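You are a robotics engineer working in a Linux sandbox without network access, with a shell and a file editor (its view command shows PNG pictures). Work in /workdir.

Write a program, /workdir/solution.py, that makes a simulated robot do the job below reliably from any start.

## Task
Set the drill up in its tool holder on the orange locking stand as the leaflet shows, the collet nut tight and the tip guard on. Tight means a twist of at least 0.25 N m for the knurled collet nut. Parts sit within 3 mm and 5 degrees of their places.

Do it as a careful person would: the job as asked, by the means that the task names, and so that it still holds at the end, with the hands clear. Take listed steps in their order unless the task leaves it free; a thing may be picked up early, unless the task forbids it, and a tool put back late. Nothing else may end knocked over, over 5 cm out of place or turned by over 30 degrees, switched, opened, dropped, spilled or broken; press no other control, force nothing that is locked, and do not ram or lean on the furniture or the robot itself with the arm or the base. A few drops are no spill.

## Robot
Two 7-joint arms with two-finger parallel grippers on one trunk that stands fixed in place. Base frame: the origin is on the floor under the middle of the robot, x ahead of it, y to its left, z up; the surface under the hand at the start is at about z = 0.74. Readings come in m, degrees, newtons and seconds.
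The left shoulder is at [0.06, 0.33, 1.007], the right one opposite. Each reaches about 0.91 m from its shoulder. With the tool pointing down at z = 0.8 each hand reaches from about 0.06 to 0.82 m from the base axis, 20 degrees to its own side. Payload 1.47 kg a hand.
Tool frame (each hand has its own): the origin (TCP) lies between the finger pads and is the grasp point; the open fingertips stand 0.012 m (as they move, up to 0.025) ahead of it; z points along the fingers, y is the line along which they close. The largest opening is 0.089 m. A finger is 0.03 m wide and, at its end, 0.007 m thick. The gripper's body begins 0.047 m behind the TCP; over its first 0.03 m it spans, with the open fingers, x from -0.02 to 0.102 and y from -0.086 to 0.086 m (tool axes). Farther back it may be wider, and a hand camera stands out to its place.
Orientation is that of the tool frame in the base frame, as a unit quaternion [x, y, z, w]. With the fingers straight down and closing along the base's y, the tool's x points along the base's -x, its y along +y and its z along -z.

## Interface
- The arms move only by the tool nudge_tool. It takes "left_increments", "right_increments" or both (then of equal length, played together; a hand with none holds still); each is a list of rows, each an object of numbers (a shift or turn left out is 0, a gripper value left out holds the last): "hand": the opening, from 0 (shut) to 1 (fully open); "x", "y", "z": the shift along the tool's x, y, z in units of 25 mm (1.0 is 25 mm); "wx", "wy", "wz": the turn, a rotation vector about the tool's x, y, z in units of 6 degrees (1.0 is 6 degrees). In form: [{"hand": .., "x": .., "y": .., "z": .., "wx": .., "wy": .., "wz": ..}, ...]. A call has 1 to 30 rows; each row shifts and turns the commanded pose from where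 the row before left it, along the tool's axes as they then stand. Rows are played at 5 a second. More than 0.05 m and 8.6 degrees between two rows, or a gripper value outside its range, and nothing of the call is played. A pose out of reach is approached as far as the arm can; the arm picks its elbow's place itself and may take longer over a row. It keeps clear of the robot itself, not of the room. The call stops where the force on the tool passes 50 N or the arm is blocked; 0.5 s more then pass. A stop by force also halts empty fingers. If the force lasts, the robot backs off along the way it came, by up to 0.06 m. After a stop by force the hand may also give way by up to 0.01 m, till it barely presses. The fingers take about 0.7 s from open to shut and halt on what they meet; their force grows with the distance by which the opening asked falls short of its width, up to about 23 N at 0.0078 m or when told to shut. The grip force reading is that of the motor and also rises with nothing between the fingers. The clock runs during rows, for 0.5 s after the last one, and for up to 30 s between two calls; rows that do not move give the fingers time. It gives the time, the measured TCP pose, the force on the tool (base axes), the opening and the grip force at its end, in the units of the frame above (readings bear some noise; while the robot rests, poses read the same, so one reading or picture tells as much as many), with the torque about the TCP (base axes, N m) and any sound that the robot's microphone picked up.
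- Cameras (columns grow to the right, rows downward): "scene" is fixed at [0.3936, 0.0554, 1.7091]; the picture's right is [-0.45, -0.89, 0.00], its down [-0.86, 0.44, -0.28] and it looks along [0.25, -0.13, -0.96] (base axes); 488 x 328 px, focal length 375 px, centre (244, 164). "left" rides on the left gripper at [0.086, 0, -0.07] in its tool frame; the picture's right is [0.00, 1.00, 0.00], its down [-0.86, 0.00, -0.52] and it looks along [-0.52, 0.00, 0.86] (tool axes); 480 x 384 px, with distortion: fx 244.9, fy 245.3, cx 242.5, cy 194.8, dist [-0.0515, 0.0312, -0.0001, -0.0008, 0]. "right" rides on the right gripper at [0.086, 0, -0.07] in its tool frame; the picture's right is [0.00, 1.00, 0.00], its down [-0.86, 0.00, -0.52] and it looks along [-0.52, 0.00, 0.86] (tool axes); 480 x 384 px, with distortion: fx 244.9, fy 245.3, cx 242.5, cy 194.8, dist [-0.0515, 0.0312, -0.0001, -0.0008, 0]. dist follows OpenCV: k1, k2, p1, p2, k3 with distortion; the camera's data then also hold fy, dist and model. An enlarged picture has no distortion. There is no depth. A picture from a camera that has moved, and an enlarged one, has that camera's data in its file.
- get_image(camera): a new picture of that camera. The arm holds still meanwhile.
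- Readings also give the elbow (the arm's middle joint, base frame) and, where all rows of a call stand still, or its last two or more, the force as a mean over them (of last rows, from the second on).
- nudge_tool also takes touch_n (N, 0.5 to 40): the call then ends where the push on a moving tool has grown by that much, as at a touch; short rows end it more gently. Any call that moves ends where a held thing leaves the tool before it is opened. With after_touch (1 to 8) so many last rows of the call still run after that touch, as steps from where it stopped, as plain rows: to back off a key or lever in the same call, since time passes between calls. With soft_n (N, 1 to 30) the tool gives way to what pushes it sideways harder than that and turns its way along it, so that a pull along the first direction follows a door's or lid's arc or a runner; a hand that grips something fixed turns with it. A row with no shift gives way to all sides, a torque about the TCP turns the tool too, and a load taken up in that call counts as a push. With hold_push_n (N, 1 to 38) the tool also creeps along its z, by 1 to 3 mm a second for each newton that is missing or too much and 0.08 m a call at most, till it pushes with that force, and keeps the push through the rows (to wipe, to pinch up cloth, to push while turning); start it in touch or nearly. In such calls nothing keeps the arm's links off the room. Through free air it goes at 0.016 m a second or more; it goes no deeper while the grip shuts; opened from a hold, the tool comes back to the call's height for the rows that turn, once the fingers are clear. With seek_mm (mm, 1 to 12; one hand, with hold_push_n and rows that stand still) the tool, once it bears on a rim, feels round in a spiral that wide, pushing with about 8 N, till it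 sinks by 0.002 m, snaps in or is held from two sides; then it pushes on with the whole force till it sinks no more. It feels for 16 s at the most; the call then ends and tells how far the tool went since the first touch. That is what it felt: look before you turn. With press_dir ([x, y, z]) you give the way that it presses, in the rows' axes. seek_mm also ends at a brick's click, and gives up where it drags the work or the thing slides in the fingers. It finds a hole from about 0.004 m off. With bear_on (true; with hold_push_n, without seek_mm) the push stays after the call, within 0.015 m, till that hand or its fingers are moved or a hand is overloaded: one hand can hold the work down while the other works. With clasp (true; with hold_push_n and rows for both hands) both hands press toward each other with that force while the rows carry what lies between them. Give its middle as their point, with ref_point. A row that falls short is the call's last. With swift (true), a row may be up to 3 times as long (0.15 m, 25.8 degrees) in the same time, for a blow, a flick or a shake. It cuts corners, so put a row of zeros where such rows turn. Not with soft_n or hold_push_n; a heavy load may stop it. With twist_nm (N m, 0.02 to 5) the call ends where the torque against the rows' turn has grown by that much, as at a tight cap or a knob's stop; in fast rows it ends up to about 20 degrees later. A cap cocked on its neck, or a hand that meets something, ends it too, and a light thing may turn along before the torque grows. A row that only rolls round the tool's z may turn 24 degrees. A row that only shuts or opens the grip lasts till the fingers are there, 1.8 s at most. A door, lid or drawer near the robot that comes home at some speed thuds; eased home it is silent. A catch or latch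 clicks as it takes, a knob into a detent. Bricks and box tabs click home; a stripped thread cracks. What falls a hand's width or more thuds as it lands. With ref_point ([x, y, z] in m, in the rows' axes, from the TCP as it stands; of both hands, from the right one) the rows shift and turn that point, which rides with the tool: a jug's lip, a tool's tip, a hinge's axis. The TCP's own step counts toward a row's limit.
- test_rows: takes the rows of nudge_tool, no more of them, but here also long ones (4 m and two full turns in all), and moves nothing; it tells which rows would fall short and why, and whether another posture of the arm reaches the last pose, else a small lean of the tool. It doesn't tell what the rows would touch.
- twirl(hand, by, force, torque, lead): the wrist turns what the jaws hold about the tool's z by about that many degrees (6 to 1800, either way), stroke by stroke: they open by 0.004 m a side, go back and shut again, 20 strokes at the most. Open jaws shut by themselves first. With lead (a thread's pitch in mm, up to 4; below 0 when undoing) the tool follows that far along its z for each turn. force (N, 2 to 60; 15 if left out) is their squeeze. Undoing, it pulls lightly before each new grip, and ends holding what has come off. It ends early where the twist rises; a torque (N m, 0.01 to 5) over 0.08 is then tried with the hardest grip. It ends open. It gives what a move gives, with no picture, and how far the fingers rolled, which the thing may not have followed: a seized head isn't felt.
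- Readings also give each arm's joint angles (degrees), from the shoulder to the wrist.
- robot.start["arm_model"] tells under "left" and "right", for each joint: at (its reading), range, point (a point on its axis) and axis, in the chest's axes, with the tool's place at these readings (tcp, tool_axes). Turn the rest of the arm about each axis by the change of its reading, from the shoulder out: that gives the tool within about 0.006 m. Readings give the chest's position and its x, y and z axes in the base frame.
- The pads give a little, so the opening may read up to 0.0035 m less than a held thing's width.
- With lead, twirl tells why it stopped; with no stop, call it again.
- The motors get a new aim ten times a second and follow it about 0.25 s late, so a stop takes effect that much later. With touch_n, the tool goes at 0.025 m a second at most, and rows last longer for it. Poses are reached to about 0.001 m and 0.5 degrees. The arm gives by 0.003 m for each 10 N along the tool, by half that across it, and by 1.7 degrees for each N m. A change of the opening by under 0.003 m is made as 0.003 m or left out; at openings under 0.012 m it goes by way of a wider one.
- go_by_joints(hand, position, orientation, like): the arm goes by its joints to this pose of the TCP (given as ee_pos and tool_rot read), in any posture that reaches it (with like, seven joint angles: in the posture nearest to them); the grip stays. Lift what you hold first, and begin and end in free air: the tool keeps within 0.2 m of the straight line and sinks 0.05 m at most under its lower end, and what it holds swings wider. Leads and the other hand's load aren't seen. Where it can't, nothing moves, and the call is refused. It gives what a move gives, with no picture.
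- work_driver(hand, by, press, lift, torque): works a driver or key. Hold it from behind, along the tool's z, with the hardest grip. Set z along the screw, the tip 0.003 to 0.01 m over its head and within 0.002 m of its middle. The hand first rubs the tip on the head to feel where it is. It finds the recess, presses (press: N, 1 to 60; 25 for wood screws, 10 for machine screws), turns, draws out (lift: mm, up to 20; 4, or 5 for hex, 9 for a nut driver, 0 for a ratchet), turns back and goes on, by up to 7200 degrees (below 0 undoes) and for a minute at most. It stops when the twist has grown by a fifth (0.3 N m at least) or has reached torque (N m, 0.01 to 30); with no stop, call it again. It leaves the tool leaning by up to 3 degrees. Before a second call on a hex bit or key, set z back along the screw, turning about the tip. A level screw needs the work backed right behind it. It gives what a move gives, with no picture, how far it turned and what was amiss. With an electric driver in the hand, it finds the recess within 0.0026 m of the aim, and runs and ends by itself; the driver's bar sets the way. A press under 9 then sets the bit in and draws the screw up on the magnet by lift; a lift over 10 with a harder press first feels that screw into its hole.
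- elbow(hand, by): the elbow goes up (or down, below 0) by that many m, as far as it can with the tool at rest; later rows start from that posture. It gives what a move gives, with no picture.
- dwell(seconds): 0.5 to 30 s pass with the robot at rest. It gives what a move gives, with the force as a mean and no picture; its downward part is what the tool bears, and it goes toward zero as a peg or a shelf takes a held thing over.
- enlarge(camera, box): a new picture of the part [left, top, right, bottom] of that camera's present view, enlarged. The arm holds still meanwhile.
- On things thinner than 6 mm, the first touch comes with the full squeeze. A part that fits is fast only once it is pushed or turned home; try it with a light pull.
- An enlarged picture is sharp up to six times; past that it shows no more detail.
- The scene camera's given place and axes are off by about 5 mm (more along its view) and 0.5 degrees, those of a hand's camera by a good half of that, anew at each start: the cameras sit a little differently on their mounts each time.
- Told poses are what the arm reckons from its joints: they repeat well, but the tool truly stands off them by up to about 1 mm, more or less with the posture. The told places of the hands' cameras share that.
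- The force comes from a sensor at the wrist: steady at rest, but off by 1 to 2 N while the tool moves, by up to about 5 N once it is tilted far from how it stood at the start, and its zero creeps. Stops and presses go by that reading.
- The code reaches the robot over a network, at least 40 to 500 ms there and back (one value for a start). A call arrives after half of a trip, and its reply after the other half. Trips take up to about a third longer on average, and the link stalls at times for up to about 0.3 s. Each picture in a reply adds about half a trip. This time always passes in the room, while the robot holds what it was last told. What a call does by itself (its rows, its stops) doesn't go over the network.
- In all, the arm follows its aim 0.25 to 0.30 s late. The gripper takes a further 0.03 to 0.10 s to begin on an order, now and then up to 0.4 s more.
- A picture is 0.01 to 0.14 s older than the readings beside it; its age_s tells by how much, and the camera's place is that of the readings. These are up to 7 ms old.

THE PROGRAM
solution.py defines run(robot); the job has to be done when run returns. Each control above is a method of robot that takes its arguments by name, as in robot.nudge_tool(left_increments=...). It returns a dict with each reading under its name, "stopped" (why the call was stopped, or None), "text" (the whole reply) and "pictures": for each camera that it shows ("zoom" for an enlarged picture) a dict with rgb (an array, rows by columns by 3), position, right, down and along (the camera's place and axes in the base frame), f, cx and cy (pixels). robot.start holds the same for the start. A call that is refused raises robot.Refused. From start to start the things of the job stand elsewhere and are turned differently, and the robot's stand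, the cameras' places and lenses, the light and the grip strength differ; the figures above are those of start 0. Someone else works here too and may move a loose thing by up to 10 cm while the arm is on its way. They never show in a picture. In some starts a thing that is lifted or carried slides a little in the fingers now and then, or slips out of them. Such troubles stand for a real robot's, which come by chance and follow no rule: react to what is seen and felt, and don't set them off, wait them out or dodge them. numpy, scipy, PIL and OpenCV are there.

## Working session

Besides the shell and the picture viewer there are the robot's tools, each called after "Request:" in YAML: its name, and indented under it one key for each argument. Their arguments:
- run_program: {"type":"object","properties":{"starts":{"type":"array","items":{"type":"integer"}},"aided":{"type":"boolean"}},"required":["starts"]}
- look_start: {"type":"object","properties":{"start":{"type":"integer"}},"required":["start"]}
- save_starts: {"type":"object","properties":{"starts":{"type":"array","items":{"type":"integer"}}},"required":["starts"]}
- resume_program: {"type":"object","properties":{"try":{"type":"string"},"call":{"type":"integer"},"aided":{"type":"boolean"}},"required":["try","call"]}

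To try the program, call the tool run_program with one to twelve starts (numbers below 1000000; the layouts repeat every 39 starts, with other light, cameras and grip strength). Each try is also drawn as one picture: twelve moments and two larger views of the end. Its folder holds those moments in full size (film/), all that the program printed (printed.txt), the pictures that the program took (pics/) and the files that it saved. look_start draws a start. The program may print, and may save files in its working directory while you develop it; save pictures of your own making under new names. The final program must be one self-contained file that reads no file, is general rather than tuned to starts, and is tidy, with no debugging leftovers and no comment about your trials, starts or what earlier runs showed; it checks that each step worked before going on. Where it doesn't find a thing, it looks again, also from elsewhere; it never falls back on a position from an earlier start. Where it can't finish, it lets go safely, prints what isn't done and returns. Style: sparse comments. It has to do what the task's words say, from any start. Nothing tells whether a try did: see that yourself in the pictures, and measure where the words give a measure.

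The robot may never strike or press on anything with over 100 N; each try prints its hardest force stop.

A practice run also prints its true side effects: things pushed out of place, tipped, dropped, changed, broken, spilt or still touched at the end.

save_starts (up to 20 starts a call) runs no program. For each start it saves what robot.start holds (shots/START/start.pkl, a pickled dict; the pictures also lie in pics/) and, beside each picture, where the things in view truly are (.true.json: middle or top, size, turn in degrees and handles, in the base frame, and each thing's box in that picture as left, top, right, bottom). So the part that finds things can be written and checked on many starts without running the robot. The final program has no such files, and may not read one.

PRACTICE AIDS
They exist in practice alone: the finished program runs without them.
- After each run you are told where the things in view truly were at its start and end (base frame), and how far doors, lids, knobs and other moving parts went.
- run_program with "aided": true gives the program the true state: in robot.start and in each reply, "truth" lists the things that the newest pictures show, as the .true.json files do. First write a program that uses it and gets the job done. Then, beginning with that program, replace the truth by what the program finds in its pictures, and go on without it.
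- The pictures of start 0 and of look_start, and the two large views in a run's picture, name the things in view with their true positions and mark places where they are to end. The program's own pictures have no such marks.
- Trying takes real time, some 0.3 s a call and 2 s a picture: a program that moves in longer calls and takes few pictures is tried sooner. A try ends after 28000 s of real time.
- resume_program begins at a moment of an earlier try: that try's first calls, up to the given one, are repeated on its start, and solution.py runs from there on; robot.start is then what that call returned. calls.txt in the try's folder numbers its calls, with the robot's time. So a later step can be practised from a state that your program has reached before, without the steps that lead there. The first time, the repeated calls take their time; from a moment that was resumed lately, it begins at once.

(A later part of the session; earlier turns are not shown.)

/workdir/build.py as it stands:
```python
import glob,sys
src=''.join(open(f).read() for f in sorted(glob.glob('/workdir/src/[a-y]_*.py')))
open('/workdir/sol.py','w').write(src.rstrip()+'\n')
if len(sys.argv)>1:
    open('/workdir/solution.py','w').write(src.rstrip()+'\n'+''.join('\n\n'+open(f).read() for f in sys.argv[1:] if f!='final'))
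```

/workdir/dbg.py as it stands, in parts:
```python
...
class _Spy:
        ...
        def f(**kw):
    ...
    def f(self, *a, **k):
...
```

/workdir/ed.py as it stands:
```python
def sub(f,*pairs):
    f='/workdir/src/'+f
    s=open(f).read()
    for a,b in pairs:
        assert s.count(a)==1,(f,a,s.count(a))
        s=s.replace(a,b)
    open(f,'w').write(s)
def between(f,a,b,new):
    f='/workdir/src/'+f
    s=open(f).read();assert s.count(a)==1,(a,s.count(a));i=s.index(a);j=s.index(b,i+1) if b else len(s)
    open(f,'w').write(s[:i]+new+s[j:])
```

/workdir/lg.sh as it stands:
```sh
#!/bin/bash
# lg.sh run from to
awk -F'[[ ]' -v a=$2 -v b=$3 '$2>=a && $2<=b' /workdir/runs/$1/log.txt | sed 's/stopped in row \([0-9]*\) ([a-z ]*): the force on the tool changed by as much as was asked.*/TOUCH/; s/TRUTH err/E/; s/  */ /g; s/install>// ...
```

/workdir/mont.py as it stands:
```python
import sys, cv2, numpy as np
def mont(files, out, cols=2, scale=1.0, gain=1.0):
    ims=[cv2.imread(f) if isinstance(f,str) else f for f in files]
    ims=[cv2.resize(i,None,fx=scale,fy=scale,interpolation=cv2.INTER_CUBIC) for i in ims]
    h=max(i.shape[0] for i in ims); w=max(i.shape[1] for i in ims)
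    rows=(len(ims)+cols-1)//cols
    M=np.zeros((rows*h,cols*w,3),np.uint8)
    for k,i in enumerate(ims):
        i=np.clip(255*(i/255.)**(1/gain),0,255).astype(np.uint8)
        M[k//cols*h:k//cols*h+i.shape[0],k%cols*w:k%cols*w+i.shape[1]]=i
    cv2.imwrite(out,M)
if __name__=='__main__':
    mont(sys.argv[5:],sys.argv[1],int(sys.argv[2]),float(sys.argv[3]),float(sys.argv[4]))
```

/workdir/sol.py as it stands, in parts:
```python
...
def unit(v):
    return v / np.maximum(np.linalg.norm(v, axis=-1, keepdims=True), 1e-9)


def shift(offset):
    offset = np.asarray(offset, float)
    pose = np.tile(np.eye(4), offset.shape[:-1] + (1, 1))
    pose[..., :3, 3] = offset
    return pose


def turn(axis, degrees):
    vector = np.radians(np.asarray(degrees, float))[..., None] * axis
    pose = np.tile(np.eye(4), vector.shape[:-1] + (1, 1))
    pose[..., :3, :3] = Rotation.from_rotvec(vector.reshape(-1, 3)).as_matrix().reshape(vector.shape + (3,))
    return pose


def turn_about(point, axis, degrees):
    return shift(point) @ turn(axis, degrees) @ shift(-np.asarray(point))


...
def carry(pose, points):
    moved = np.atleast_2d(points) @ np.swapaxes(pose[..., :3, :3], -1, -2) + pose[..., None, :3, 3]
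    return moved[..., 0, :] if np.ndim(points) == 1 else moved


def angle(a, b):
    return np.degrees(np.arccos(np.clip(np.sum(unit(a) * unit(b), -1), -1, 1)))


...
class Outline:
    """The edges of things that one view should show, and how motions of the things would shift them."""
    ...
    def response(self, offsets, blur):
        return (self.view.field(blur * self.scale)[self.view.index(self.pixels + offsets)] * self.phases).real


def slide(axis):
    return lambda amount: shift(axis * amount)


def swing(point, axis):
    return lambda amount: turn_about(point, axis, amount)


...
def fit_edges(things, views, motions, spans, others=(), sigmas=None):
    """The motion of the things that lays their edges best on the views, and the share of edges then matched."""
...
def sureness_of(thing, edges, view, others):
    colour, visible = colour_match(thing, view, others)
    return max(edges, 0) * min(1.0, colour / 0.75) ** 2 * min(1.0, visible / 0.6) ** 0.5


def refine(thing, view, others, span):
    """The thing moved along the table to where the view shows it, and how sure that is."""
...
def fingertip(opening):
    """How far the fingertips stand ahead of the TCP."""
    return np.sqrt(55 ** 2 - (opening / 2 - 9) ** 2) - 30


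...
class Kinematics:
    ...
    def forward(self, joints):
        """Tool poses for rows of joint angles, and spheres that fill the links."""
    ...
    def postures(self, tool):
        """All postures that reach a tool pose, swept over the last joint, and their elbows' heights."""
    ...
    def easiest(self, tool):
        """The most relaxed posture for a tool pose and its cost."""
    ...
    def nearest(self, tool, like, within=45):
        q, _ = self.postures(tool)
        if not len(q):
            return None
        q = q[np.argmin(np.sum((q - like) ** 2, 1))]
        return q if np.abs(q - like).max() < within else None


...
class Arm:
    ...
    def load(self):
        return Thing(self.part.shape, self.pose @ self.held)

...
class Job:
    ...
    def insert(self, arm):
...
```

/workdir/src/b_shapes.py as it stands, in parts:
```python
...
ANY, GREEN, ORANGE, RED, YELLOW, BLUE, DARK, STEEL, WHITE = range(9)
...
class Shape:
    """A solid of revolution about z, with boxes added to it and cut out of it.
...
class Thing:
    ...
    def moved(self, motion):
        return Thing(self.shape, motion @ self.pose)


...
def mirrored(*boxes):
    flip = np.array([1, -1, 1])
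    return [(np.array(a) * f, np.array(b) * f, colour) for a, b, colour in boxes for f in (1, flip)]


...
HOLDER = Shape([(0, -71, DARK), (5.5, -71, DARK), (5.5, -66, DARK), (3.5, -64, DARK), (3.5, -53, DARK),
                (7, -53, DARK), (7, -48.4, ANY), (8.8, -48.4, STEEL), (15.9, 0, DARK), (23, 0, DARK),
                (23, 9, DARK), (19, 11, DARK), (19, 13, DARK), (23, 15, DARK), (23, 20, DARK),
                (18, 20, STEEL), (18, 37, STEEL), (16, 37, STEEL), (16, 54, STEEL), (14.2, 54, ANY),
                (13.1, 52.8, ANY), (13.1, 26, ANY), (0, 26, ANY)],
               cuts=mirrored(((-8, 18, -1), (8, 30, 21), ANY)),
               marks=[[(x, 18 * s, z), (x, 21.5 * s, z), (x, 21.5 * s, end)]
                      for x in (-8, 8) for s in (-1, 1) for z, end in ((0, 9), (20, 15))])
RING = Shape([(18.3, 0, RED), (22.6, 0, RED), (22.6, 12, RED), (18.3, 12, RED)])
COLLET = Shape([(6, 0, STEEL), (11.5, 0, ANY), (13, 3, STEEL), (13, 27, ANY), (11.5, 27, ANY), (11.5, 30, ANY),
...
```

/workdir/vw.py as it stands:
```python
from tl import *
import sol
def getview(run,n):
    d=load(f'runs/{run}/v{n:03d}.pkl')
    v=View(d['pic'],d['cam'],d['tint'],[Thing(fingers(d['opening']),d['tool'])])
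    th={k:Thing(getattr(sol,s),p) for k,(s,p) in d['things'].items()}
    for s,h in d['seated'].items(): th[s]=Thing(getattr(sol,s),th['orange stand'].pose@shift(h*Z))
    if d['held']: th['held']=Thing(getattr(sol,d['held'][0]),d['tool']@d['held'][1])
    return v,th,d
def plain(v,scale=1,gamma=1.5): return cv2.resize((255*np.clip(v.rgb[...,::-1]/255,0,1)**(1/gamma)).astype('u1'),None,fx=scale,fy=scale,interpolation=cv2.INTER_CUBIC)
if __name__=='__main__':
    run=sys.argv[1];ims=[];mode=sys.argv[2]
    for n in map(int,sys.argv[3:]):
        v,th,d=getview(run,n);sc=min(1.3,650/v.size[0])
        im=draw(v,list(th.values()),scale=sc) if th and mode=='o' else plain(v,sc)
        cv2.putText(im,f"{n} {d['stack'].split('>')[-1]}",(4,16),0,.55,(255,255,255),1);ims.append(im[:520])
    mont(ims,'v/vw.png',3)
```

View /workdir/v/vw.png

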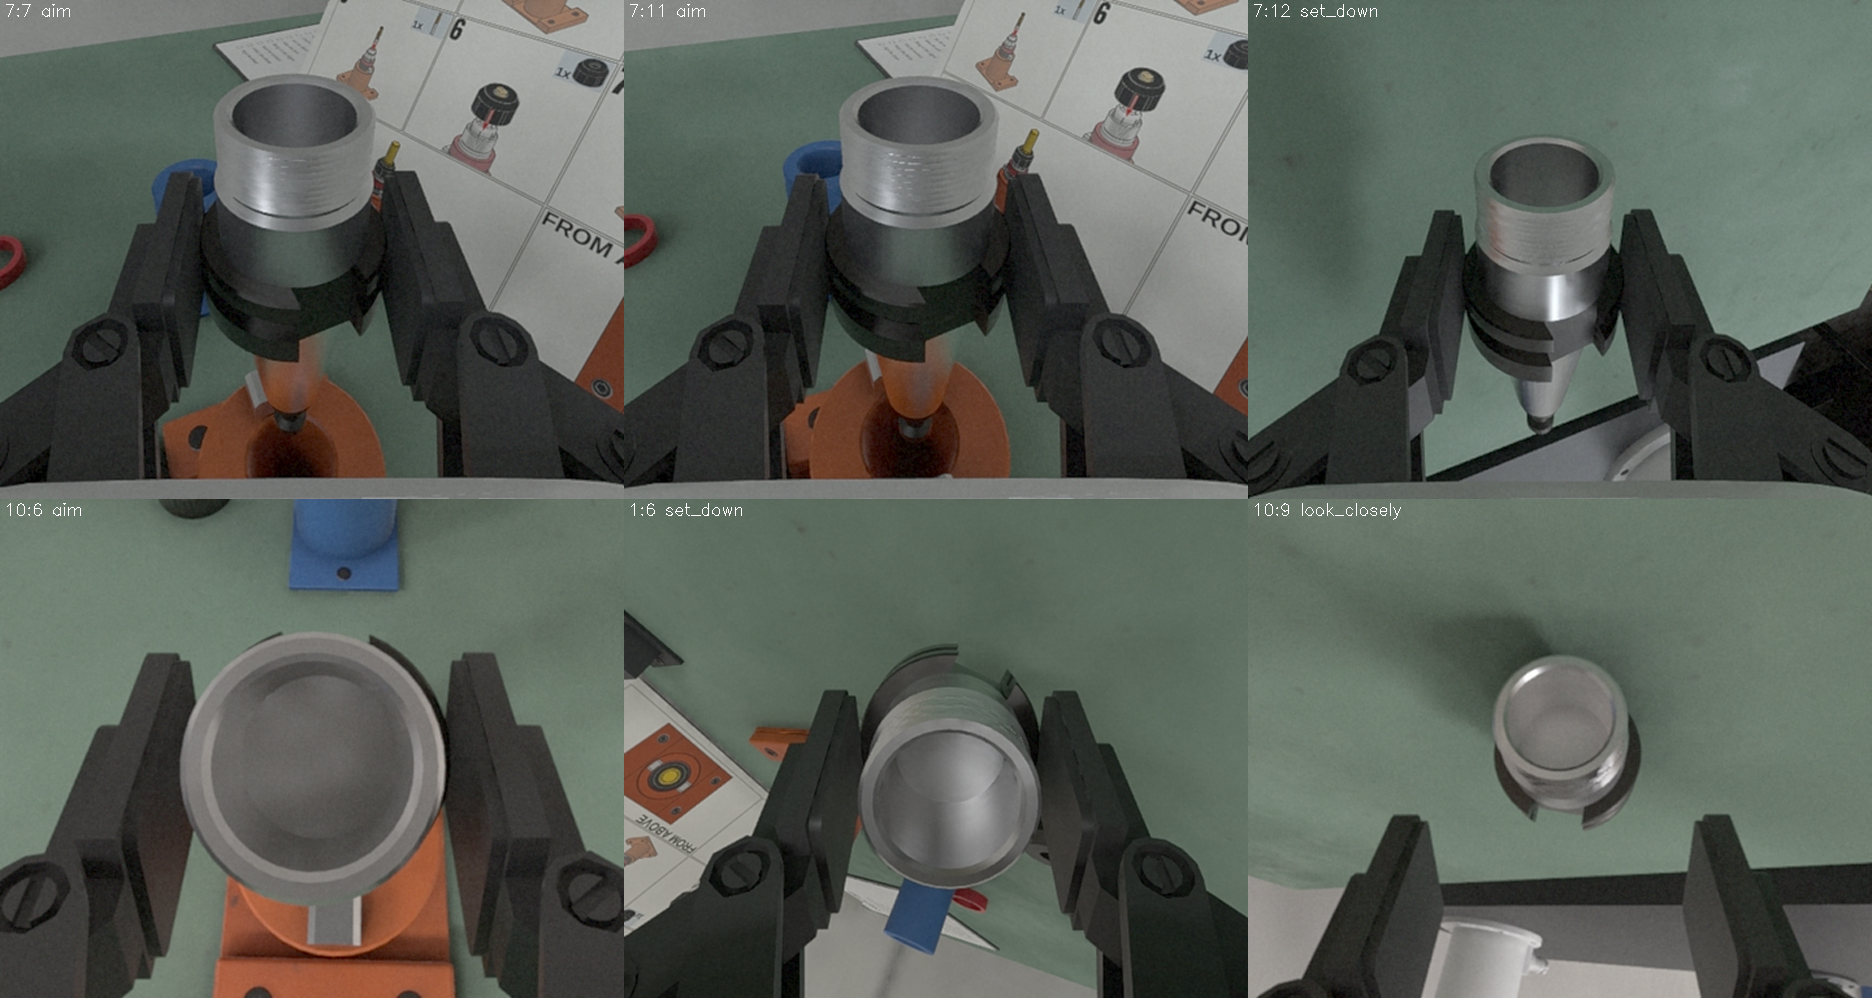

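```bash
cd /workdir && for s in 0 1 2 3 4 5 6 7 9 10 11 12; do echo "== $s"; grep -E "STATION|REFUSED" runs/012_start$s/log.txt | sed 's/  */ /g' | cut -c1-120 | awk '/STATION/{ if ($0 ~ /-[4-9][0-9]\. +-?[0-9]+\.\]$/ || NR==1) print; next} {print}' | head -7; done; grep -B3 -A1 REFUSED runs/012_start7/log.txt | cut -c1-150 | head -30; grep -n "" runs/012_start1/calls.txt | sed -n 28,36p | cut -c1-400
```

```text
== 0
[30 t64] STATION cost 2.5 [674.3 34.8 840.7] fall 0.0 [ 15. 76. -7. 62. -67. -65. 42.]
[32 t67] REFUSED go_by_joints it found no way there; nothing moved
[34 t69] REFUSED go_by_joints it found no way there; nothing moved
[36 t71] REFUSED go_by_joints it found no way there; nothing moved
== 1
[30 t67] STATION cost 3.5 [623.6 118.1 841.4] fall 0.0 [ 6. 59. -14. 91. -79. -74. 34.]
[32 t71] REFUSED go_by_joints it found no way there; nothing moved
[34 t74] REFUSED go_by_joints it found no way there; nothing moved
[36 t76] REFUSED go_by_joints it found no way there; nothing moved
== 2
== 3
[53 t110] STATION cost 2.8 [627.9 56.1 843.3] fall 0.0 [ -7. 50. 17. 86. 61. 72. -130.]
== 4
[29 t61] STATION cost 2.6 [577.4 -40.2 845.3] fall 0.0 [ 29. 56. -22. 87. -80. -65. 48.]
[30 t61] REFUSED go_by_joints it found no way there; nothing moved
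[32 t63] REFUSED go_by_joints it found no way there; nothing moved
[42 t76] STATION cost 3.9 [577.9 -38.3 843.8] fall 0.0 [ 26. 55. -19. 87. -83. -63. 48.]
== 5
[30 t76] STATION cost 2.5 [627.2 -13.9 841. ] fall 0.0 [ 14. 74. -14. 67. -72. -80. 42.]
[40 t90] STATION cost 2.5 [626.5 -14.8 841.1] fall 0.0 [ 12. 74. -11. 66. -76. -78. 42.]
== 6
[29 t63] STATION cost 2.7 [635.4 64.8 845.6] fall 0.0 [ -6. 46. 18. 87. 54. 65. -124.]
== 7
[35 t88] STATION cost 4.7 [575.3 86.4 835.4] fall 0.0 [ 56. 69. -10. 65. -61. 107. 135.]
[112 t204] STATION cost 2.5 [578.7 87.3 843.2] fall 0.0 [ 20. 61. -5. 83. -78. -61. 39.]
[114 t207] REFUSED go_by_joints it found no way there; nothing moved
[128 t222] STATION cost 2.6 [577.4 86.5 843. ] fall 0.0 [ 23. 61. -8. 84. -75. -62. 39.]
[147 t251] STATION cost 1.6 [577.2 86.3 850.9] fall 0.0 [ 24. 59. -9. 84. -76. -62. 40.]
== 9
[33 t65] STATION cost 3.3 [636.4 -87.6 840.8] fall 0.0 [ 4. 74. 28. 53. 55. 77. -120.]
== 10
[28 t64] STATION cost 2.6 [ 627.7 -114. 845.9] fall 0.0 [ -8. 39. 14. 99. 62. 62. -129.]
== 11
[30 t70] STATION cost 2.6 [578.2 -37.6 842.9] fall 0.0 [ 18. 59. -8. 89. -78. -66. 36.]
[32 t73] REFUSED go_by_joints it found no way there; nothing moved
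[34 t75] REFUSED go_by_joints it found no way there; nothing moved
[36 t78] REFUSED go_by_joints it found no way there; nothing moved
[55 t118] STATION cost 2.3 [578.4 -38. 843.6] fall 0.0 [ 15. 59. -4. 88. -81. -64. 36.]
[64 t133] STATION cost 2.3 [577.4 -36.2 843.6] fall 0.0 [ 18. 59. -8. 89. -78. -66. 36.]
== 12
[28 t65] STATION cost 2.9 [633.3 63.9 840.7] fall 0.0 [ -7. 65. 17. 67. 58. 89. -129.]
[112 t204]   nudge r [ 420.4 -187.2  885.6] F [1.5, 0.0, -5.3] w45.6   
[112 t204] STATION cost 2.5 [578.7  87.3 843.2] fall 0.0 [ 20.  61.  -5.  83. -78. -61.  39.]
[113 t207]   go_by r [726.6 -76.3 935.5] F [-0.2, 1.8, -5.7] w45.6   
[114 t207] REFUSED go_by_joints it found no way there; nothing moved
[115 t209]   nudge r [726.4 -76.8 964.7] F [0.2, 1.6, -5.4] w45.6 {'touch_n': 5}  
28:28 62.9 s nudge_tool
29:29 64.5 s nudge_tool
30:30 67.3 s nudge_tool
31:31 71.3 s go_by_joints
32:32 74.1 s nudge_tool
33:33 76.2 s nudge_tool
34:34 78.3 s nudge_tool
35:35 81.0 s nudge_tool
36:36 83.3 s go_by_joints
```

```bash
cd /workdir && export OMP_NUM_THREADS=1 OPENBLAS_NUM_THREADS=1 && cat > t_ref.py <<'E'
from vw import *
st=load('shots/0/start.pkl')
for s,n,goal,hand in ((1,5,[6,59,-14,91,-79,-74,34],'left'),(0,5,[15,76,-7,62,-67,-65,42],'right'),(4,5,[29,56,-22,87,-80,-65,48],'left'),(11,5,[18,59,-8,89,-78,-66,36],'left'),(5,5,[14,74,-14,67,-72,-80,42],'right')):
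    K=Kinematics(hand,st);d=load(f'runs/012_start{s}/v{n:03d}.pkl')
    pick=d['tool']@shift(60*Z);q0=K.easiest(pick)[0];q0=K.nearest(shift(110*Z)@pick,q0)
    g=K.forward(np.array(goal,float))[0][0];q1=K.nearest(shift(96*Z)@g,goal)
    print(s,q0.round(),q1.round())
    for q,t in zip(np.linspace(q0,q1,9),K.forward(np.linspace(q0,q1,9))[0]): print('   ',q.round(),t[:3,3].round())
    qs,h=K.postures(g);pos=qs[qs[:,5]>0]
    if len(pos): print('  alt',pos[np.argsort(abs(pos-q0).sum(1))[:1]].round())
E
python3 t_ref.py; ./lg.sh 012_start4 28 37; ./lg.sh 012_start0 29 33;./lg.sh 012_start11 29 33
```

```text
1 [ 26.  10. -13. 128.  40.  21. 168.] [ 11.  48. -21.  93. -82. -76.  45.]
    [ 26.  10. -13. 128.  40.  21. 168.] [595. 195. 888.]
    [ 24.  14. -14. 124.  24.   9. 153.] [660. 238. 912.]
    [ 22.  19. -15. 119.   9.  -3. 137.] [714. 255. 948.]
    [ 21.  24. -16. 115.  -6. -15. 122.] [753. 248. 983.]
    [ 19.  29. -17. 111. -21. -28. 106.] [ 772.  220. 1007.]
    [ 17.  33. -18. 106. -36. -40.  91.] [ 767.  181. 1013.]
    [ 15.  38. -19. 102. -51. -52.  76.] [738. 144. 999.]
    [ 13.  43. -20.  97. -67. -64.  60.] [688. 120. 971.]
    [ 11.  48. -21.  93. -82. -76.  45.] [623. 119. 937.]
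  alt [[  19.   33.  -18.  115.  104.   69. -144.]]
0 [ -13.   40.   44.   93.  -19.   39. -144.] [ 18.  63. -11.  70. -69. -66.  50.]
    [ -13.   40.   44.   93.  -19.   39. -144.] [663. -44. 885.]
    [  -9.   43.   37.   90.  -26.   26. -120.] [725. -57. 886.]
    [ -6.  46.  30.  88. -32.  13. -96.] [772. -64. 896.]
    [ -2.  49.  23.  85. -38.  -0. -71.] [801. -62. 911.]
    [  2.  51.  16.  82. -44. -13. -47.] [812. -50. 927.]
    [  6.  54.   9.  79. -50. -26. -23.] [803. -29. 940.]
    [ 10.  57.   2.  76. -56. -39.   1.] [775.  -3. 947.]
    [ 14.  60.  -4.  73. -62. -52.  25.] [731.  21. 945.]
    [ 18.  63. -11.  70. -69. -66.  50.] [674.  38. 935.]
  alt [[  -9.   54.   36.   94.  100.   39. -153.]]
[28 t59] nudge l [577.7 193.6 775. ] F [0.2, 0.8, 0.4] w45.6 
[29 t61] nudge l [577.3 193.7 845.5] F [-0.1, 0.3, -5.3] w45.6 
[29 t61] STATION cost 2.6 [577.4 -40.2 845.3] fall 0.0 [ 29. 56. -22. 87. -80. -65. 48.]
[30 t61] REFUSED go_by_joints it found no way there; nothing moved
[31 t63] nudge l [577.2 194.4 875. ] F [0.1, 0.4, -5.0] w45.6 {'touch_n': 5} 
[32 t63] REFUSED go_by_joints it found no way there; nothing moved
[33 t65] nudge l [576.8 194.7 905. ] F [-0.2, 0.4, -4.9] w45.6 {'touch_n': 5} 
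[34 t67] go_by l [686.8 156.1 952.1] F [-0.2, 0.5, -4.5] w45.6 
[35 t69] go_by l [692.2 75.1 944.4] F [-0.1, 0.1, -4.5] w45.6 
[36 t72] go_by l [577.3 -40. 940. ] F [-0.4, -0.5, -5.0] w45.6 
[29 t62] nudge r [662.1 -45.9 776.1] F [-0.4, 0.3, 0.7] w45.9 
[30 t64] nudge r [662.1 -45.7 885.7] F [0.0, 0.3, -4.8] w45.9 
[30 t64] STATION cost 2.5 [674.3 34.8 840.7] fall 0.0 [ 15. 76. -7. 62. -67. -65. 42.]
[31 t67] go_by r [811.6 -52.1 923.5] F [0.1, 0.9, -3.8] w45.9 
[32 t67] REFUSED go_by_joints it found no way there; nothing moved
[33 t69] nudge r [812. -51.7 953. ] F [0.0, 0.9, -4.2] w45.9 {'touch_n': 5} 
[29 t67] nudge l [515.3 187.2 775.8] F [-0.2, 0.2, 0.0] w45.5 
[30 t70] nudge l [514.1 186.4 885.6] F [-0.2, 0.2, -5.3] w45.5 
[30 t70] STATION cost 2.6 [578.2 -37.6 842.9] fall 0.0 [ 18. 59. -8. 89. -78. -66. 36.]
[31 t73] go_by l [670.6 34.5 945.9] F [0.3, 0.2, -5.2] w45.5 
[32 t73] REFUSED go_by_joints it found no way there; nothing moved
[33 t75] nudge l [670.3 34.9 975.7] F [0.2, 0.3, -5.4] w45.5 {'touch_n': 5} Traceback (most recent call last):
  File "/workdir/t_ref.py", line 7, in <module>
    print(s,q0.round(),q1.round())
            ^^^^^^^^
AttributeError: 'NoneType' object has no attribute 'round'
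```

```bash
cd /workdir && cat > x1.py <<'E'
np.set_printoptions(precision=1, suppress=True, linewidth=200)
def run(robot):
    st=robot.start
    K=Kinematics("left",st); q0=np.array(st["left_joint angles"]); print("now",q0,st["left_ee_pos"],K.forward(q0)[0][0][:3,3])
    q1=np.array([11,48,-21,93,-82,-76,45.])
    def go(q,like=True,dz=0):
        t=shift(dz*Z)@K.forward(q)[0][0]
        try:
            r=robot.go_by_joints(hand="left",position=(t[:3,3]/1000).tolist(),orientation=Rotation.from_matrix(t[:3,:3]).as_quat().tolist(),**({"like":q.tolist()} if like else {}))
            print("ok",q,t[:3,3],r["left_joint angles"],r["clock"]);return True
        except robot.Refused as e: print("refused",q,t[:3,3],e)
    if not go(q1):
        for q in np.linspace(q0,q1,7)[1:]: go(q)
        go(q1,dz=40); go(q1)
E
python3 build.py x1.py
```

```text
(no output)
```

Request:
resume_program:
  try: "012_start1"
  call: 31

```text
start 1: the program ran to its end; ended at 81 s after 9 calls; force stops 0; side effects: chuck holder is still touched; picture: runs/013_start1/film.png
truly, at the start (base frame, m): tool holder middle [0.63, 0.193, 0.762], turned -175.0 degrees; marking ring middle [0.641, 0.365, 0.746], turned -32.0 degrees; collet middle [0.694, 0.171, 0.76], turned 124.0 degrees; drill bit middle [0.69, -0.075, 0.786], turned -180.0 degrees; tip guard middle [0.528, 0.119, 0.764], turned -86.0 degrees; knurled collet nut middle [0.446, 0.122, 0.753], turned -29.0 degrees
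truly, at the end (base frame, m): tool holder middle [0.633, 0.088, 0.903], turned -102.0 degrees; marking ring middle [0.641, 0.365, 0.746], turned -32.0 degrees; collet middle [0.694, 0.171, 0.76], turned 124.0 degrees; drill bit middle [0.69, -0.075, 0.786], turned -180.0 degrees; tip guard middle [0.528, 0.119, 0.764], turned -86.0 degrees; knurled collet nut middle [0.446, 0.122, 0.753], turned -29.0 degrees; leaflet middle [0.889, 0.139, 0.873], turned -103.0 degrees
now [ 14.   27.9 -11.  110.7 -20.3 -25.6 103.7] [0.7703, 0.2155, 1.0022] [ 770.7  216.6 1002.1]
refused [ 11.  48. -21.  93. -82. -76.  45.] [622.1 119.2 931.2] it found no way there; nothing moved
ok [ 13.5  31.2 -12.7 107.8 -30.6 -34.   93.9] [ 771.7  194.2 1009.9] [11.2, 31.0, -9.6, 108.1, -29.3, -33.8, 91.3] 72.6
ok [ 13.   34.6 -14.3 104.8 -40.9 -42.4  84.1] [ 761.4  169.2 1008.5] [10.1, 34.1, -10.7, 105.1, -40.8, -41.3, 82.2] 73.7
ok [ 12.5  38.  -16.  101.8 -51.2 -50.8  74.3] [739.9 145.5 997.9] [9.7, 37.2, -12.2, 102.5, -51.1, -49.4, 72.4] 74.8
ok [ 12.   41.3 -17.7  98.9 -61.4 -59.2  64.6] [708.3 127.3 979.7] [8.8, 40.9, -13.6, 98.9, -62.8, -57.7, 63.3] 75.9
ok [ 11.5  44.6 -19.3  96.  -71.7 -67.6  54.8] [668.3 117.8 956.3] [10.9, 44.6, -18.6, 95.7, -72.2, -67.4, 54.8] 77.0
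ok [ 11.  48. -21.  93. -82. -76.  45.] [622.1 119.2 931.2] [10.1, 47.8, -19.9, 92.9, -82.8, -75.4, 44.9] 78.9
ok [ 11.  48. -21.  93. -82. -76.  45.] [622.1 119.2 971.2] [9.1, 43.2, -18.6, 91.8, -86.4, -74.3, 50.2] 79.9
ok [ 11.  48. -21.  93. -82. -76.  45.] [622.1 119.2 931.2] [9.6, 47.8, -19.1, 92.7, -83.2, -75.0, 44.9] 81.0
```

```bash
cd /workdir && export OMP_NUM_THREADS=1 OPENBLAS_NUM_THREADS=1 && python3 - <<'E'
from vw import *
for s,n in ((7,7),(10,9),(1,6)):
    d=load(f'runs/012_start{s}/v{n:03d}.pkl')
    for t in d['truth']:
        if 'holder' in t['name'] or 'leaf' in t['name']: print(t)
t=json.load(open(glob.glob(f'shots/7/pics/*scene*.true.json')[0]));print([x['name'] for x in t['things']])
E
python3 - <<'E'
import sys;sys.path.insert(0,'/workdir')
import cv2,glob
from mont import mont
ims=[cv2.resize(cv2.convertScaleAbs(cv2.imread(glob.glob(f'/workdir/shots/{n}/pics/*scene*.png')[0]),alpha=1.4),None,fx=.78,fy=.78) for n in range(20)]
mont(ims,'/workdir/v/scenes.png',5)
E
```

```text
{'name': 'tool holder', 'centre': [0.58, 0.101, 0.904], 'size': [0.043, 0.046, 0.125], 'yaw': 93.0, 'tilt': 0, 'foot_top_z': [0.842, 0.967]}
{'name': 'leaflet', 'centre': [0.808, 0.182, 0.873], 'size': [0.42, 0.193, 0.265], 'yaw': -70.0, 'tilt': 0, 'foot_top_z': [0.74, 1.005]}
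{'name': 'tool holder', 'centre': [0.396, -0.097, 0.759], 'size': [0.043, 0.046, 0.125], 'yaw': -40.0, 'tilt': 77, 'foot_top_z': [0.724, 0.794]}
{'name': 'tool holder', 'centre': [0.409, -0.06, 0.791], 'size': [0.043, 0.046, 0.125], 'yaw': -137.0, 'tilt': 48, 'foot_top_z': [0.732, 0.849]}
['tool holder', 'marking ring', 'collet', 'drill bit', 'tip guard', 'knurled collet nut']
```

View /workdir/v/scenes.png

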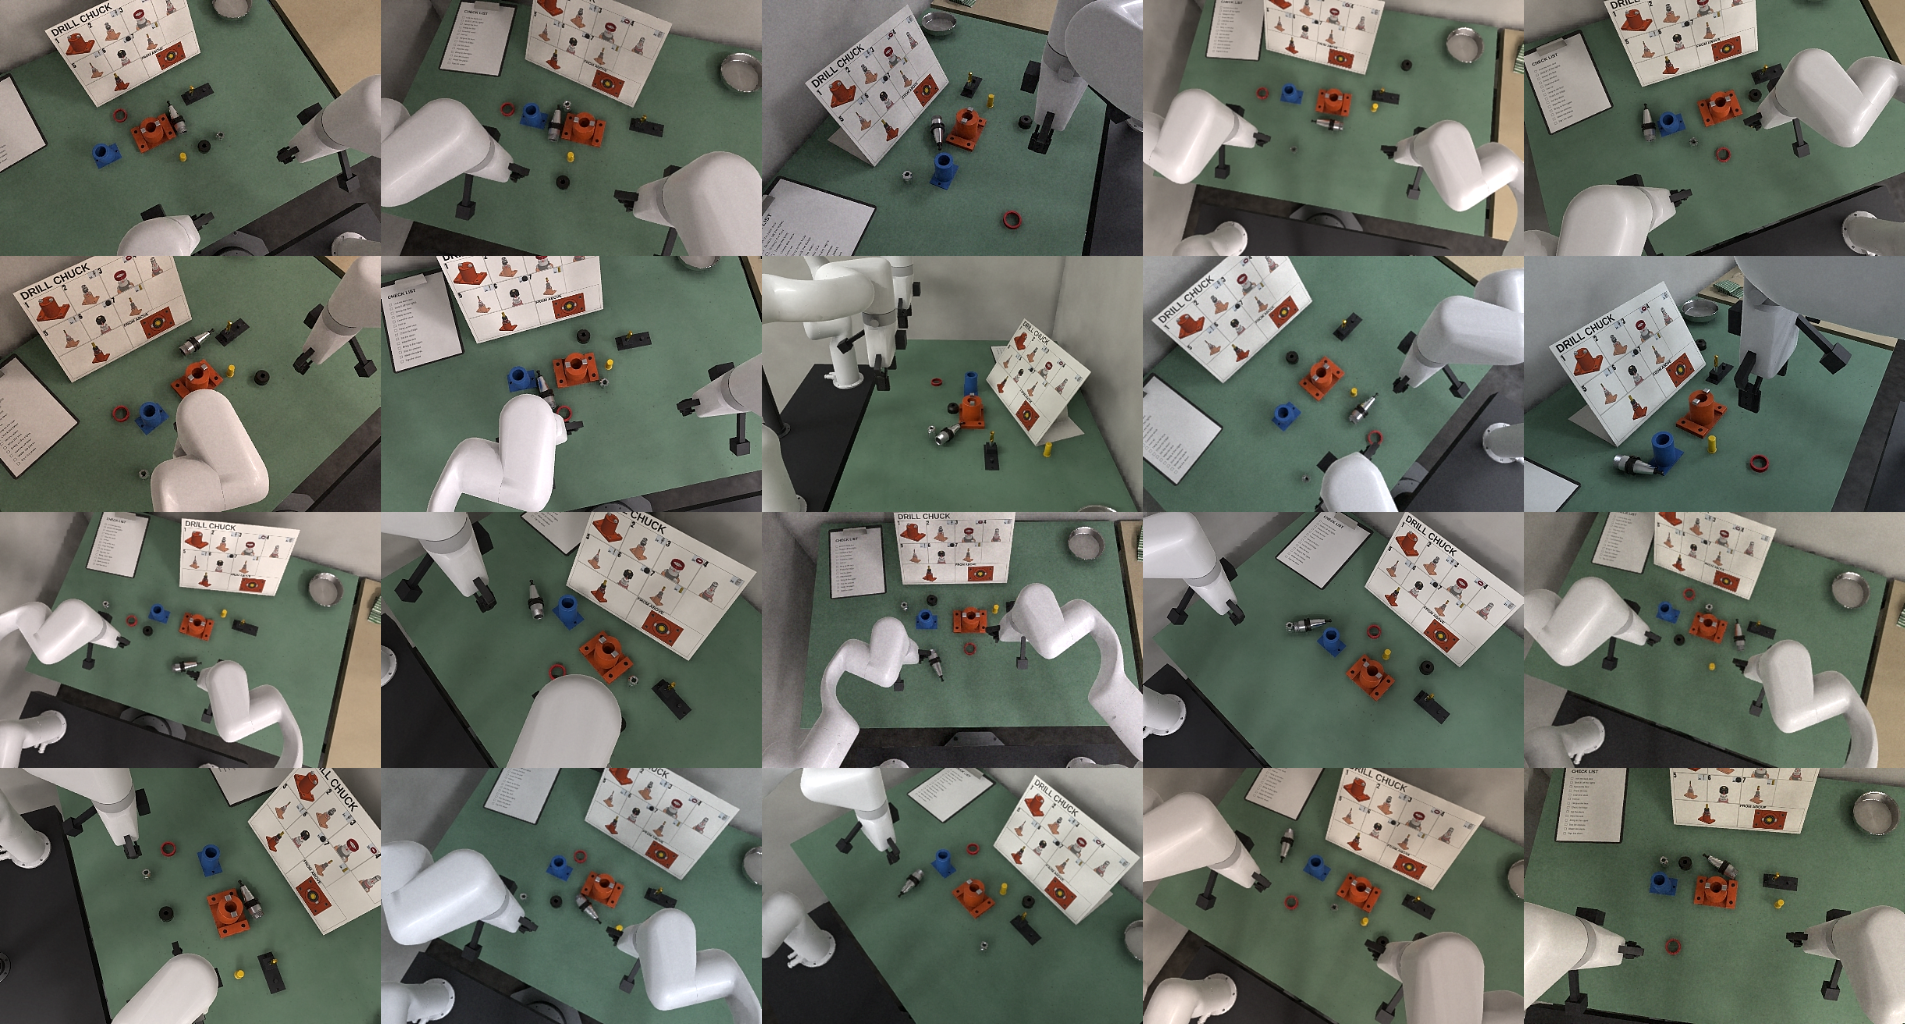

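```bash
cd /workdir && export OMP_NUM_THREADS=1 OPENBLAS_NUM_THREADS=1 && cp -r src src_012 && python3 - <<'E'
from ed import *
sub('b_shapes.py',
("""               cuts=mirrored(((-8, 18, -1), (8, 30, 21), ANY)),
               marks=[[(x, 18 * s, z), (x, 21.5 * s, z), (x, 21.5 * s, end)]
                      for x in (-8, 8) for s in (-1, 1) for z, end in ((0, 9), (20, 15))])
""","""               cuts=mirrored(((-8, 18, -1), (8, 30, 21), ANY)))
SLOT_EDGES = Shape(marks=[[(0, 18 * s, z), (x, 18 * s, z), (x, 21.5 * s, z), (x, 21.5 * s, end), (x, 18 * s, end)]
                          for x in (-8, 8) for s in (-1, 1) for z, end in ((0, 9), (20, 15))])
SLOT_GAPS = Shape(marks=[[(x, s * np.sqrt(23 ** 2 - x * x), z) for x in (-7, -2.5, 2.5, 7)]
                         for s in (-1, 1) for z in (0, 9, 15, 20)])
"""))
E
python3 build.py && cat >> tl.py <<'E'
def tr(d,key): return next((t for t in d['truth'] if t['name'].endswith(key)),None)
E
cat > t_roll.py <<'E'
from vw import *
def evid(thing,view,others,rolls):
    out=[]
    for r in rolls:
        pose=thing.pose@turn(Z,r);cov=[*others,Thing(HOLDER,pose)]
        out.append([Outline([Thing(s,pose)],view,cov,[slide(X)]).response(0,0.5).sum() for s in (SLOT_EDGES,SLOT_GAPS)])
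    return np.array(out)
def inhand(v,d,th,others,verbose=False):
    tool=d['tool'];load=th['held'];best=(0,None,0)
    down = unit(-Z + tool[:3, 1] * tool[2, 1]);grip = carry(tool, (fingertip(46) - 10) * Z)
    for pv in (0,-10,10,-20,20,-30,30,-40,40,-50,50):
        st=load.moved(turn_about(grip,tool[:3,1],pv))
        motions = [slide(down), slide(np.cross(down, tool[:3, 1])), swing(grip, tool[:3, 1])]
        m,q=fit_edges([st],[v],motions,[10,6,6],others,sigmas=[5,2,3])
        t=st.moved(m);s=sureness_of(t,q,v,others)
        if verbose: print('   ',pv,'%.2f %.2f'%(q,s),t.middle,angle(t.pose[:3,2],Z))
        if s>best[0]: best=(s,t,pv)
    return best
import matplotlib; matplotlib.use('Agg'); import matplotlib.pyplot as plt
cases=[(7,7),(7,11),(7,12),(7,20),(10,6),(10,8),(1,6),(3,10),(4,6),(5,6),(6,6),(9,6),(12,6),(11,8),(0,6),(3,9),(4,5),(5,5),(6,5),(7,6),(9,5),(10,5),(12,5),(0,5)]
fig,ax=plt.subplots(4,6,figsize=(19,10));rolls=np.arange(-90,91,2.)
for (s,n),a in zip(cases,ax.flat):
    v,th,d=getview(f'012_start{s}',n);T=tr(d,'holder');t0=time.time()
    if 'held' in th:
        others=[t for k,t in th.items() if k!='held'];q,t,pv=inhand(v,d,th,others,(s,n) in((10,6),(1,6)))
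    else:
        others=[t for k,t in th.items() if k!='tool holder'];t,q=refine(th['tool holder'],v,others,9);pv=0
    t1=time.time();e=evid(t,v,others,rolls);sc=e[:,0]-e[:,1];r=rolls[sc.argmax()];p=t.pose@turn(Z,r)
    print(s,n,'q%.2f'%q,pv,'err',t.middle-np.array(T['centre'])*1e3,'tilt %.0f/%d'%(angle(t.pose[:3,2],Z),T['tilt']),'roll',r,'yaw %.1f'%(np.degrees(np.arctan2(p[1,1],p[0,1]))%180),T['yaw']%180,'%.1fs %.1fs'%(t1-t0,time.time()-t1))
    a.plot(rolls,e);a.plot(rolls,sc,'k');a.set_title(f'{s}:{n}')
plt.tight_layout();plt.savefig('v/roll.png',dpi=90)
E
python3 t_roll.py
```

```text
Traceback (most recent call last):
  File "/workdir/t_roll.py", line 19, in <module>
    import matplotlib; matplotlib.use('Agg'); import matplotlib.pyplot as plt
    ^^^^^^^^^^^^^^^^^
ModuleNotFoundError: No module named 'matplotlib'
```

```bash
cd /workdir && export OMP_NUM_THREADS=1 OPENBLAS_NUM_THREADS=1 && cat >> tl.py <<'E'
def plot(xs,curves,title,lo=-25,hi=25,size=(310,230)):
    im=np.full(size[::-1]+(3,),255,'u1');f=lambda x,y:np.c_[(np.array(x)-xs[0])/(xs[-1]-xs[0])*size[0],(hi-np.array(y))/(hi-lo)*size[1]].astype(np.int32)
    cv2.polylines(im,[f([xs[0],xs[-1]],[0,0]),f([0,0],[lo,hi])],False,(190,190,190))
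    for c,col in zip(curves,((255,0,0),(0,0,255),(0,0,0))): cv2.polylines(im,[f(xs,c)],False,col)
    cv2.putText(im,title,(4,16),0,.5,(0,0,0));cv2.rectangle(im,(0,0),size,(0,0,0));return im
E
sed -i 's/^import matplotlib.*//; s/^fig,ax=plt.subplots(4,6,figsize=(19,10));/ims=[];/; s/for (s,n),a in zip(cases,ax.flat):/for s,n in cases:/; s/    a.plot(rolls,e).*/    ims.append(plot(rolls,[e[:,0],e[:,1],sc],f"{s}:{n}"))/; s/^plt.tight.*/mont(ims,"v\/roll.png",6)/' t_roll.py && python3 t_roll.py
```

```text
7 7 q0.47 0 err [1.29 1.08 0.91] tilt 1/0 roll 4.0 yaw 93.9 93.0 1.6s 0.6s
7 11 q0.48 10 err [1.27 0.72 0.79] tilt 0/0 roll 4.0 yaw 96.5 96.0 1.6s 0.5s
7 12 q0.55 10 err [ 1.66  0.07 -0.26] tilt 86/86 roll 6.0 yaw 57.9 59.0 1.3s 0.5s
7 20 q0.56 0 err [-0.54  0.82  0.14] tilt 1/0 roll 6.0 yaw 95.5 94.0 1.8s 0.7s
    0 0.36 0.22 [627.32 -98.47 894.81] 6.8246089637388065
    -10 0.30 0.08 [ 627.42 -102.57  894.79] 6.540488972625923
    10 0.41 0.34 [627.18 -93.2  900.58] 14.280942152641133
    -20 0.25 0.04 [ 627.58 -108.57  896.15] 20.264894769629187
    20 0.44 0.38 [627.09 -89.84 906.63] 19.96408126938283
    -30 0.22 0.05 [ 627.72 -114.01  899.55] 30.45566101852416
    30 0.43 0.20 [626.95 -84.69 909.94] 25.474513532870954
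    -40 0.22 0.01 [ 627.81 -117.7   900.39] 38.223303906438545
    40 0.31 0.09 [626.97 -85.17 903.57] 33.41379966256568
    -50 0.23 0.06 [ 627.95 -123.1   897.27] 47.32050662627713
    50 0.19 0.03 [626.75 -76.85 917.91] 48.152338115606234
10 6 q0.38 20 err [-0.91  4.16  2.63] tilt 20/16 roll -2.0 yaw 89.2 89.0 1.4s 0.8s
10 8 q0.48 10 err [ 0.24  0.08 -0.2 ] tilt 74/73 roll -2.0 yaw 132.6 134.0 1.4s 0.6s
    0 0.28 0.00 [403.5  -50.89 815.26] 83.5912905988749
    -10 0.19 0.06 [402.47 -50.94 817.63] 96.00665127384066
    10 0.24 0.12 [403.45 -52.54 813.18] 76.7520476773208
    -20 0.13 0.04 [401.21 -51.32 820.05] 109.85811849723162
    20 0.33 0.25 [403.08 -56.07 809.29] 68.34688715857155
    -30 0.15 0.04 [401.75 -47.53 823.88] 118.55736580613208
    30 0.34 0.16 [403.12 -60.24 803.58] 62.12095530220265
    -40 0.13 0.05 [395.73 -49.31 835.57] 126.67030832182846
    40 0.50 0.33 [407.04 -60.69 793.81] 49.82424769733792
    -50 0.17 0.07 [393.42 -49.13 841.23] 137.74505344580106
    50 0.50 0.40 [407.28 -60.62 793.35] 49.5118480454213
1 6 q0.40 50 err [-1.72 -0.62  2.35] tilt 50/48 roll -6.0 yaw 43.2 43.0 1.4s 0.6s
3 10 q0.55 0 err [ 0.06 -0.95 -0.44] tilt 0/0 roll 0.0 yaw 89.8 89.0 1.4s 0.6s
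4 6 q0.50 0 err [ 0.08 -1.76  1.35] tilt 1/0 roll -2.0 yaw 87.9 90.0 1.4s 0.5s
5 6 q0.57 0 err [-0.56  1.28  0.83] tilt 0/0 roll 0.0 yaw 89.6 89.0 1.3s 0.7s
6 6 q0.52 0 err [0.57 0.23 1.05] tilt 0/0 roll 0.0 yaw 90.2 90.0 1.2s 0.4s
9 6 q0.61 10 err [-0.07 -0.46 -0.46] tilt 0/0 roll 0.0 yaw 90.2 90.0 1.1s 0.4s
12 6 q0.58 10 err [-0.22 -1.29 -0.41] tilt 0/0 roll 0.0 yaw 90.4 90.0 1.6s 0.5s
11 8 q0.57 0 err [ 0.01 -0.34  0.35] tilt 0/0 roll 0.0 yaw 90.0 90.0 1.2s 0.6s
0 6 q0.52 0 err [ 0.57 -0.18 -1.12] tilt 90/90 roll 0.0 yaw 33.6 171.0 1.5s 0.8s
3 9 q0.46 0 err [ 0.59 -1.21 -0.5 ] tilt 90/90 roll 0.0 yaw 58.3 104.0 0.3s 0.7s
4 5 q0.45 0 err [ 1.79 -0.89 -0.5 ] tilt 90/90 roll 0.0 yaw 125.7 171.0 0.2s 0.4s
5 5 q0.58 0 err [-0.49 -0.03 -0.5 ] tilt 90/90 roll 0.0 yaw 43.6 89.0 0.1s 0.4s
6 5 q0.36 0 err [ 1.85  2.02 -0.5 ] tilt 90/90 roll 0.0 yaw 143.6 9.0 0.1s 0.4s
7 6 q0.51 0 err [ 1.22  0.67 -0.5 ] tilt 90/90 roll 0.0 yaw 5.8 51.0 0.2s 0.4s
9 5 q0.55 0 err [ 0.26 -0.52 -0.5 ] tilt 90/90 roll 0.0 yaw 149.1 14.0 0.2s 0.5s
10 5 q0.39 0 err [-0.8  -0.35 -0.5 ] tilt 90/90 roll 0.0 yaw 73.5 119.0 0.2s 0.5s
12 5 q0.54 0 err [ 0.28 -0.14 -0.5 ] tilt 90/90 roll 0.0 yaw 156.5 21.0 0.2s 0.5s
0 5 q0.49 0 err [-0.61 -0.03 -0.5 ] tilt 90/90 roll 0.0 yaw 133.6 179.0 0.2s 0.5s
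```

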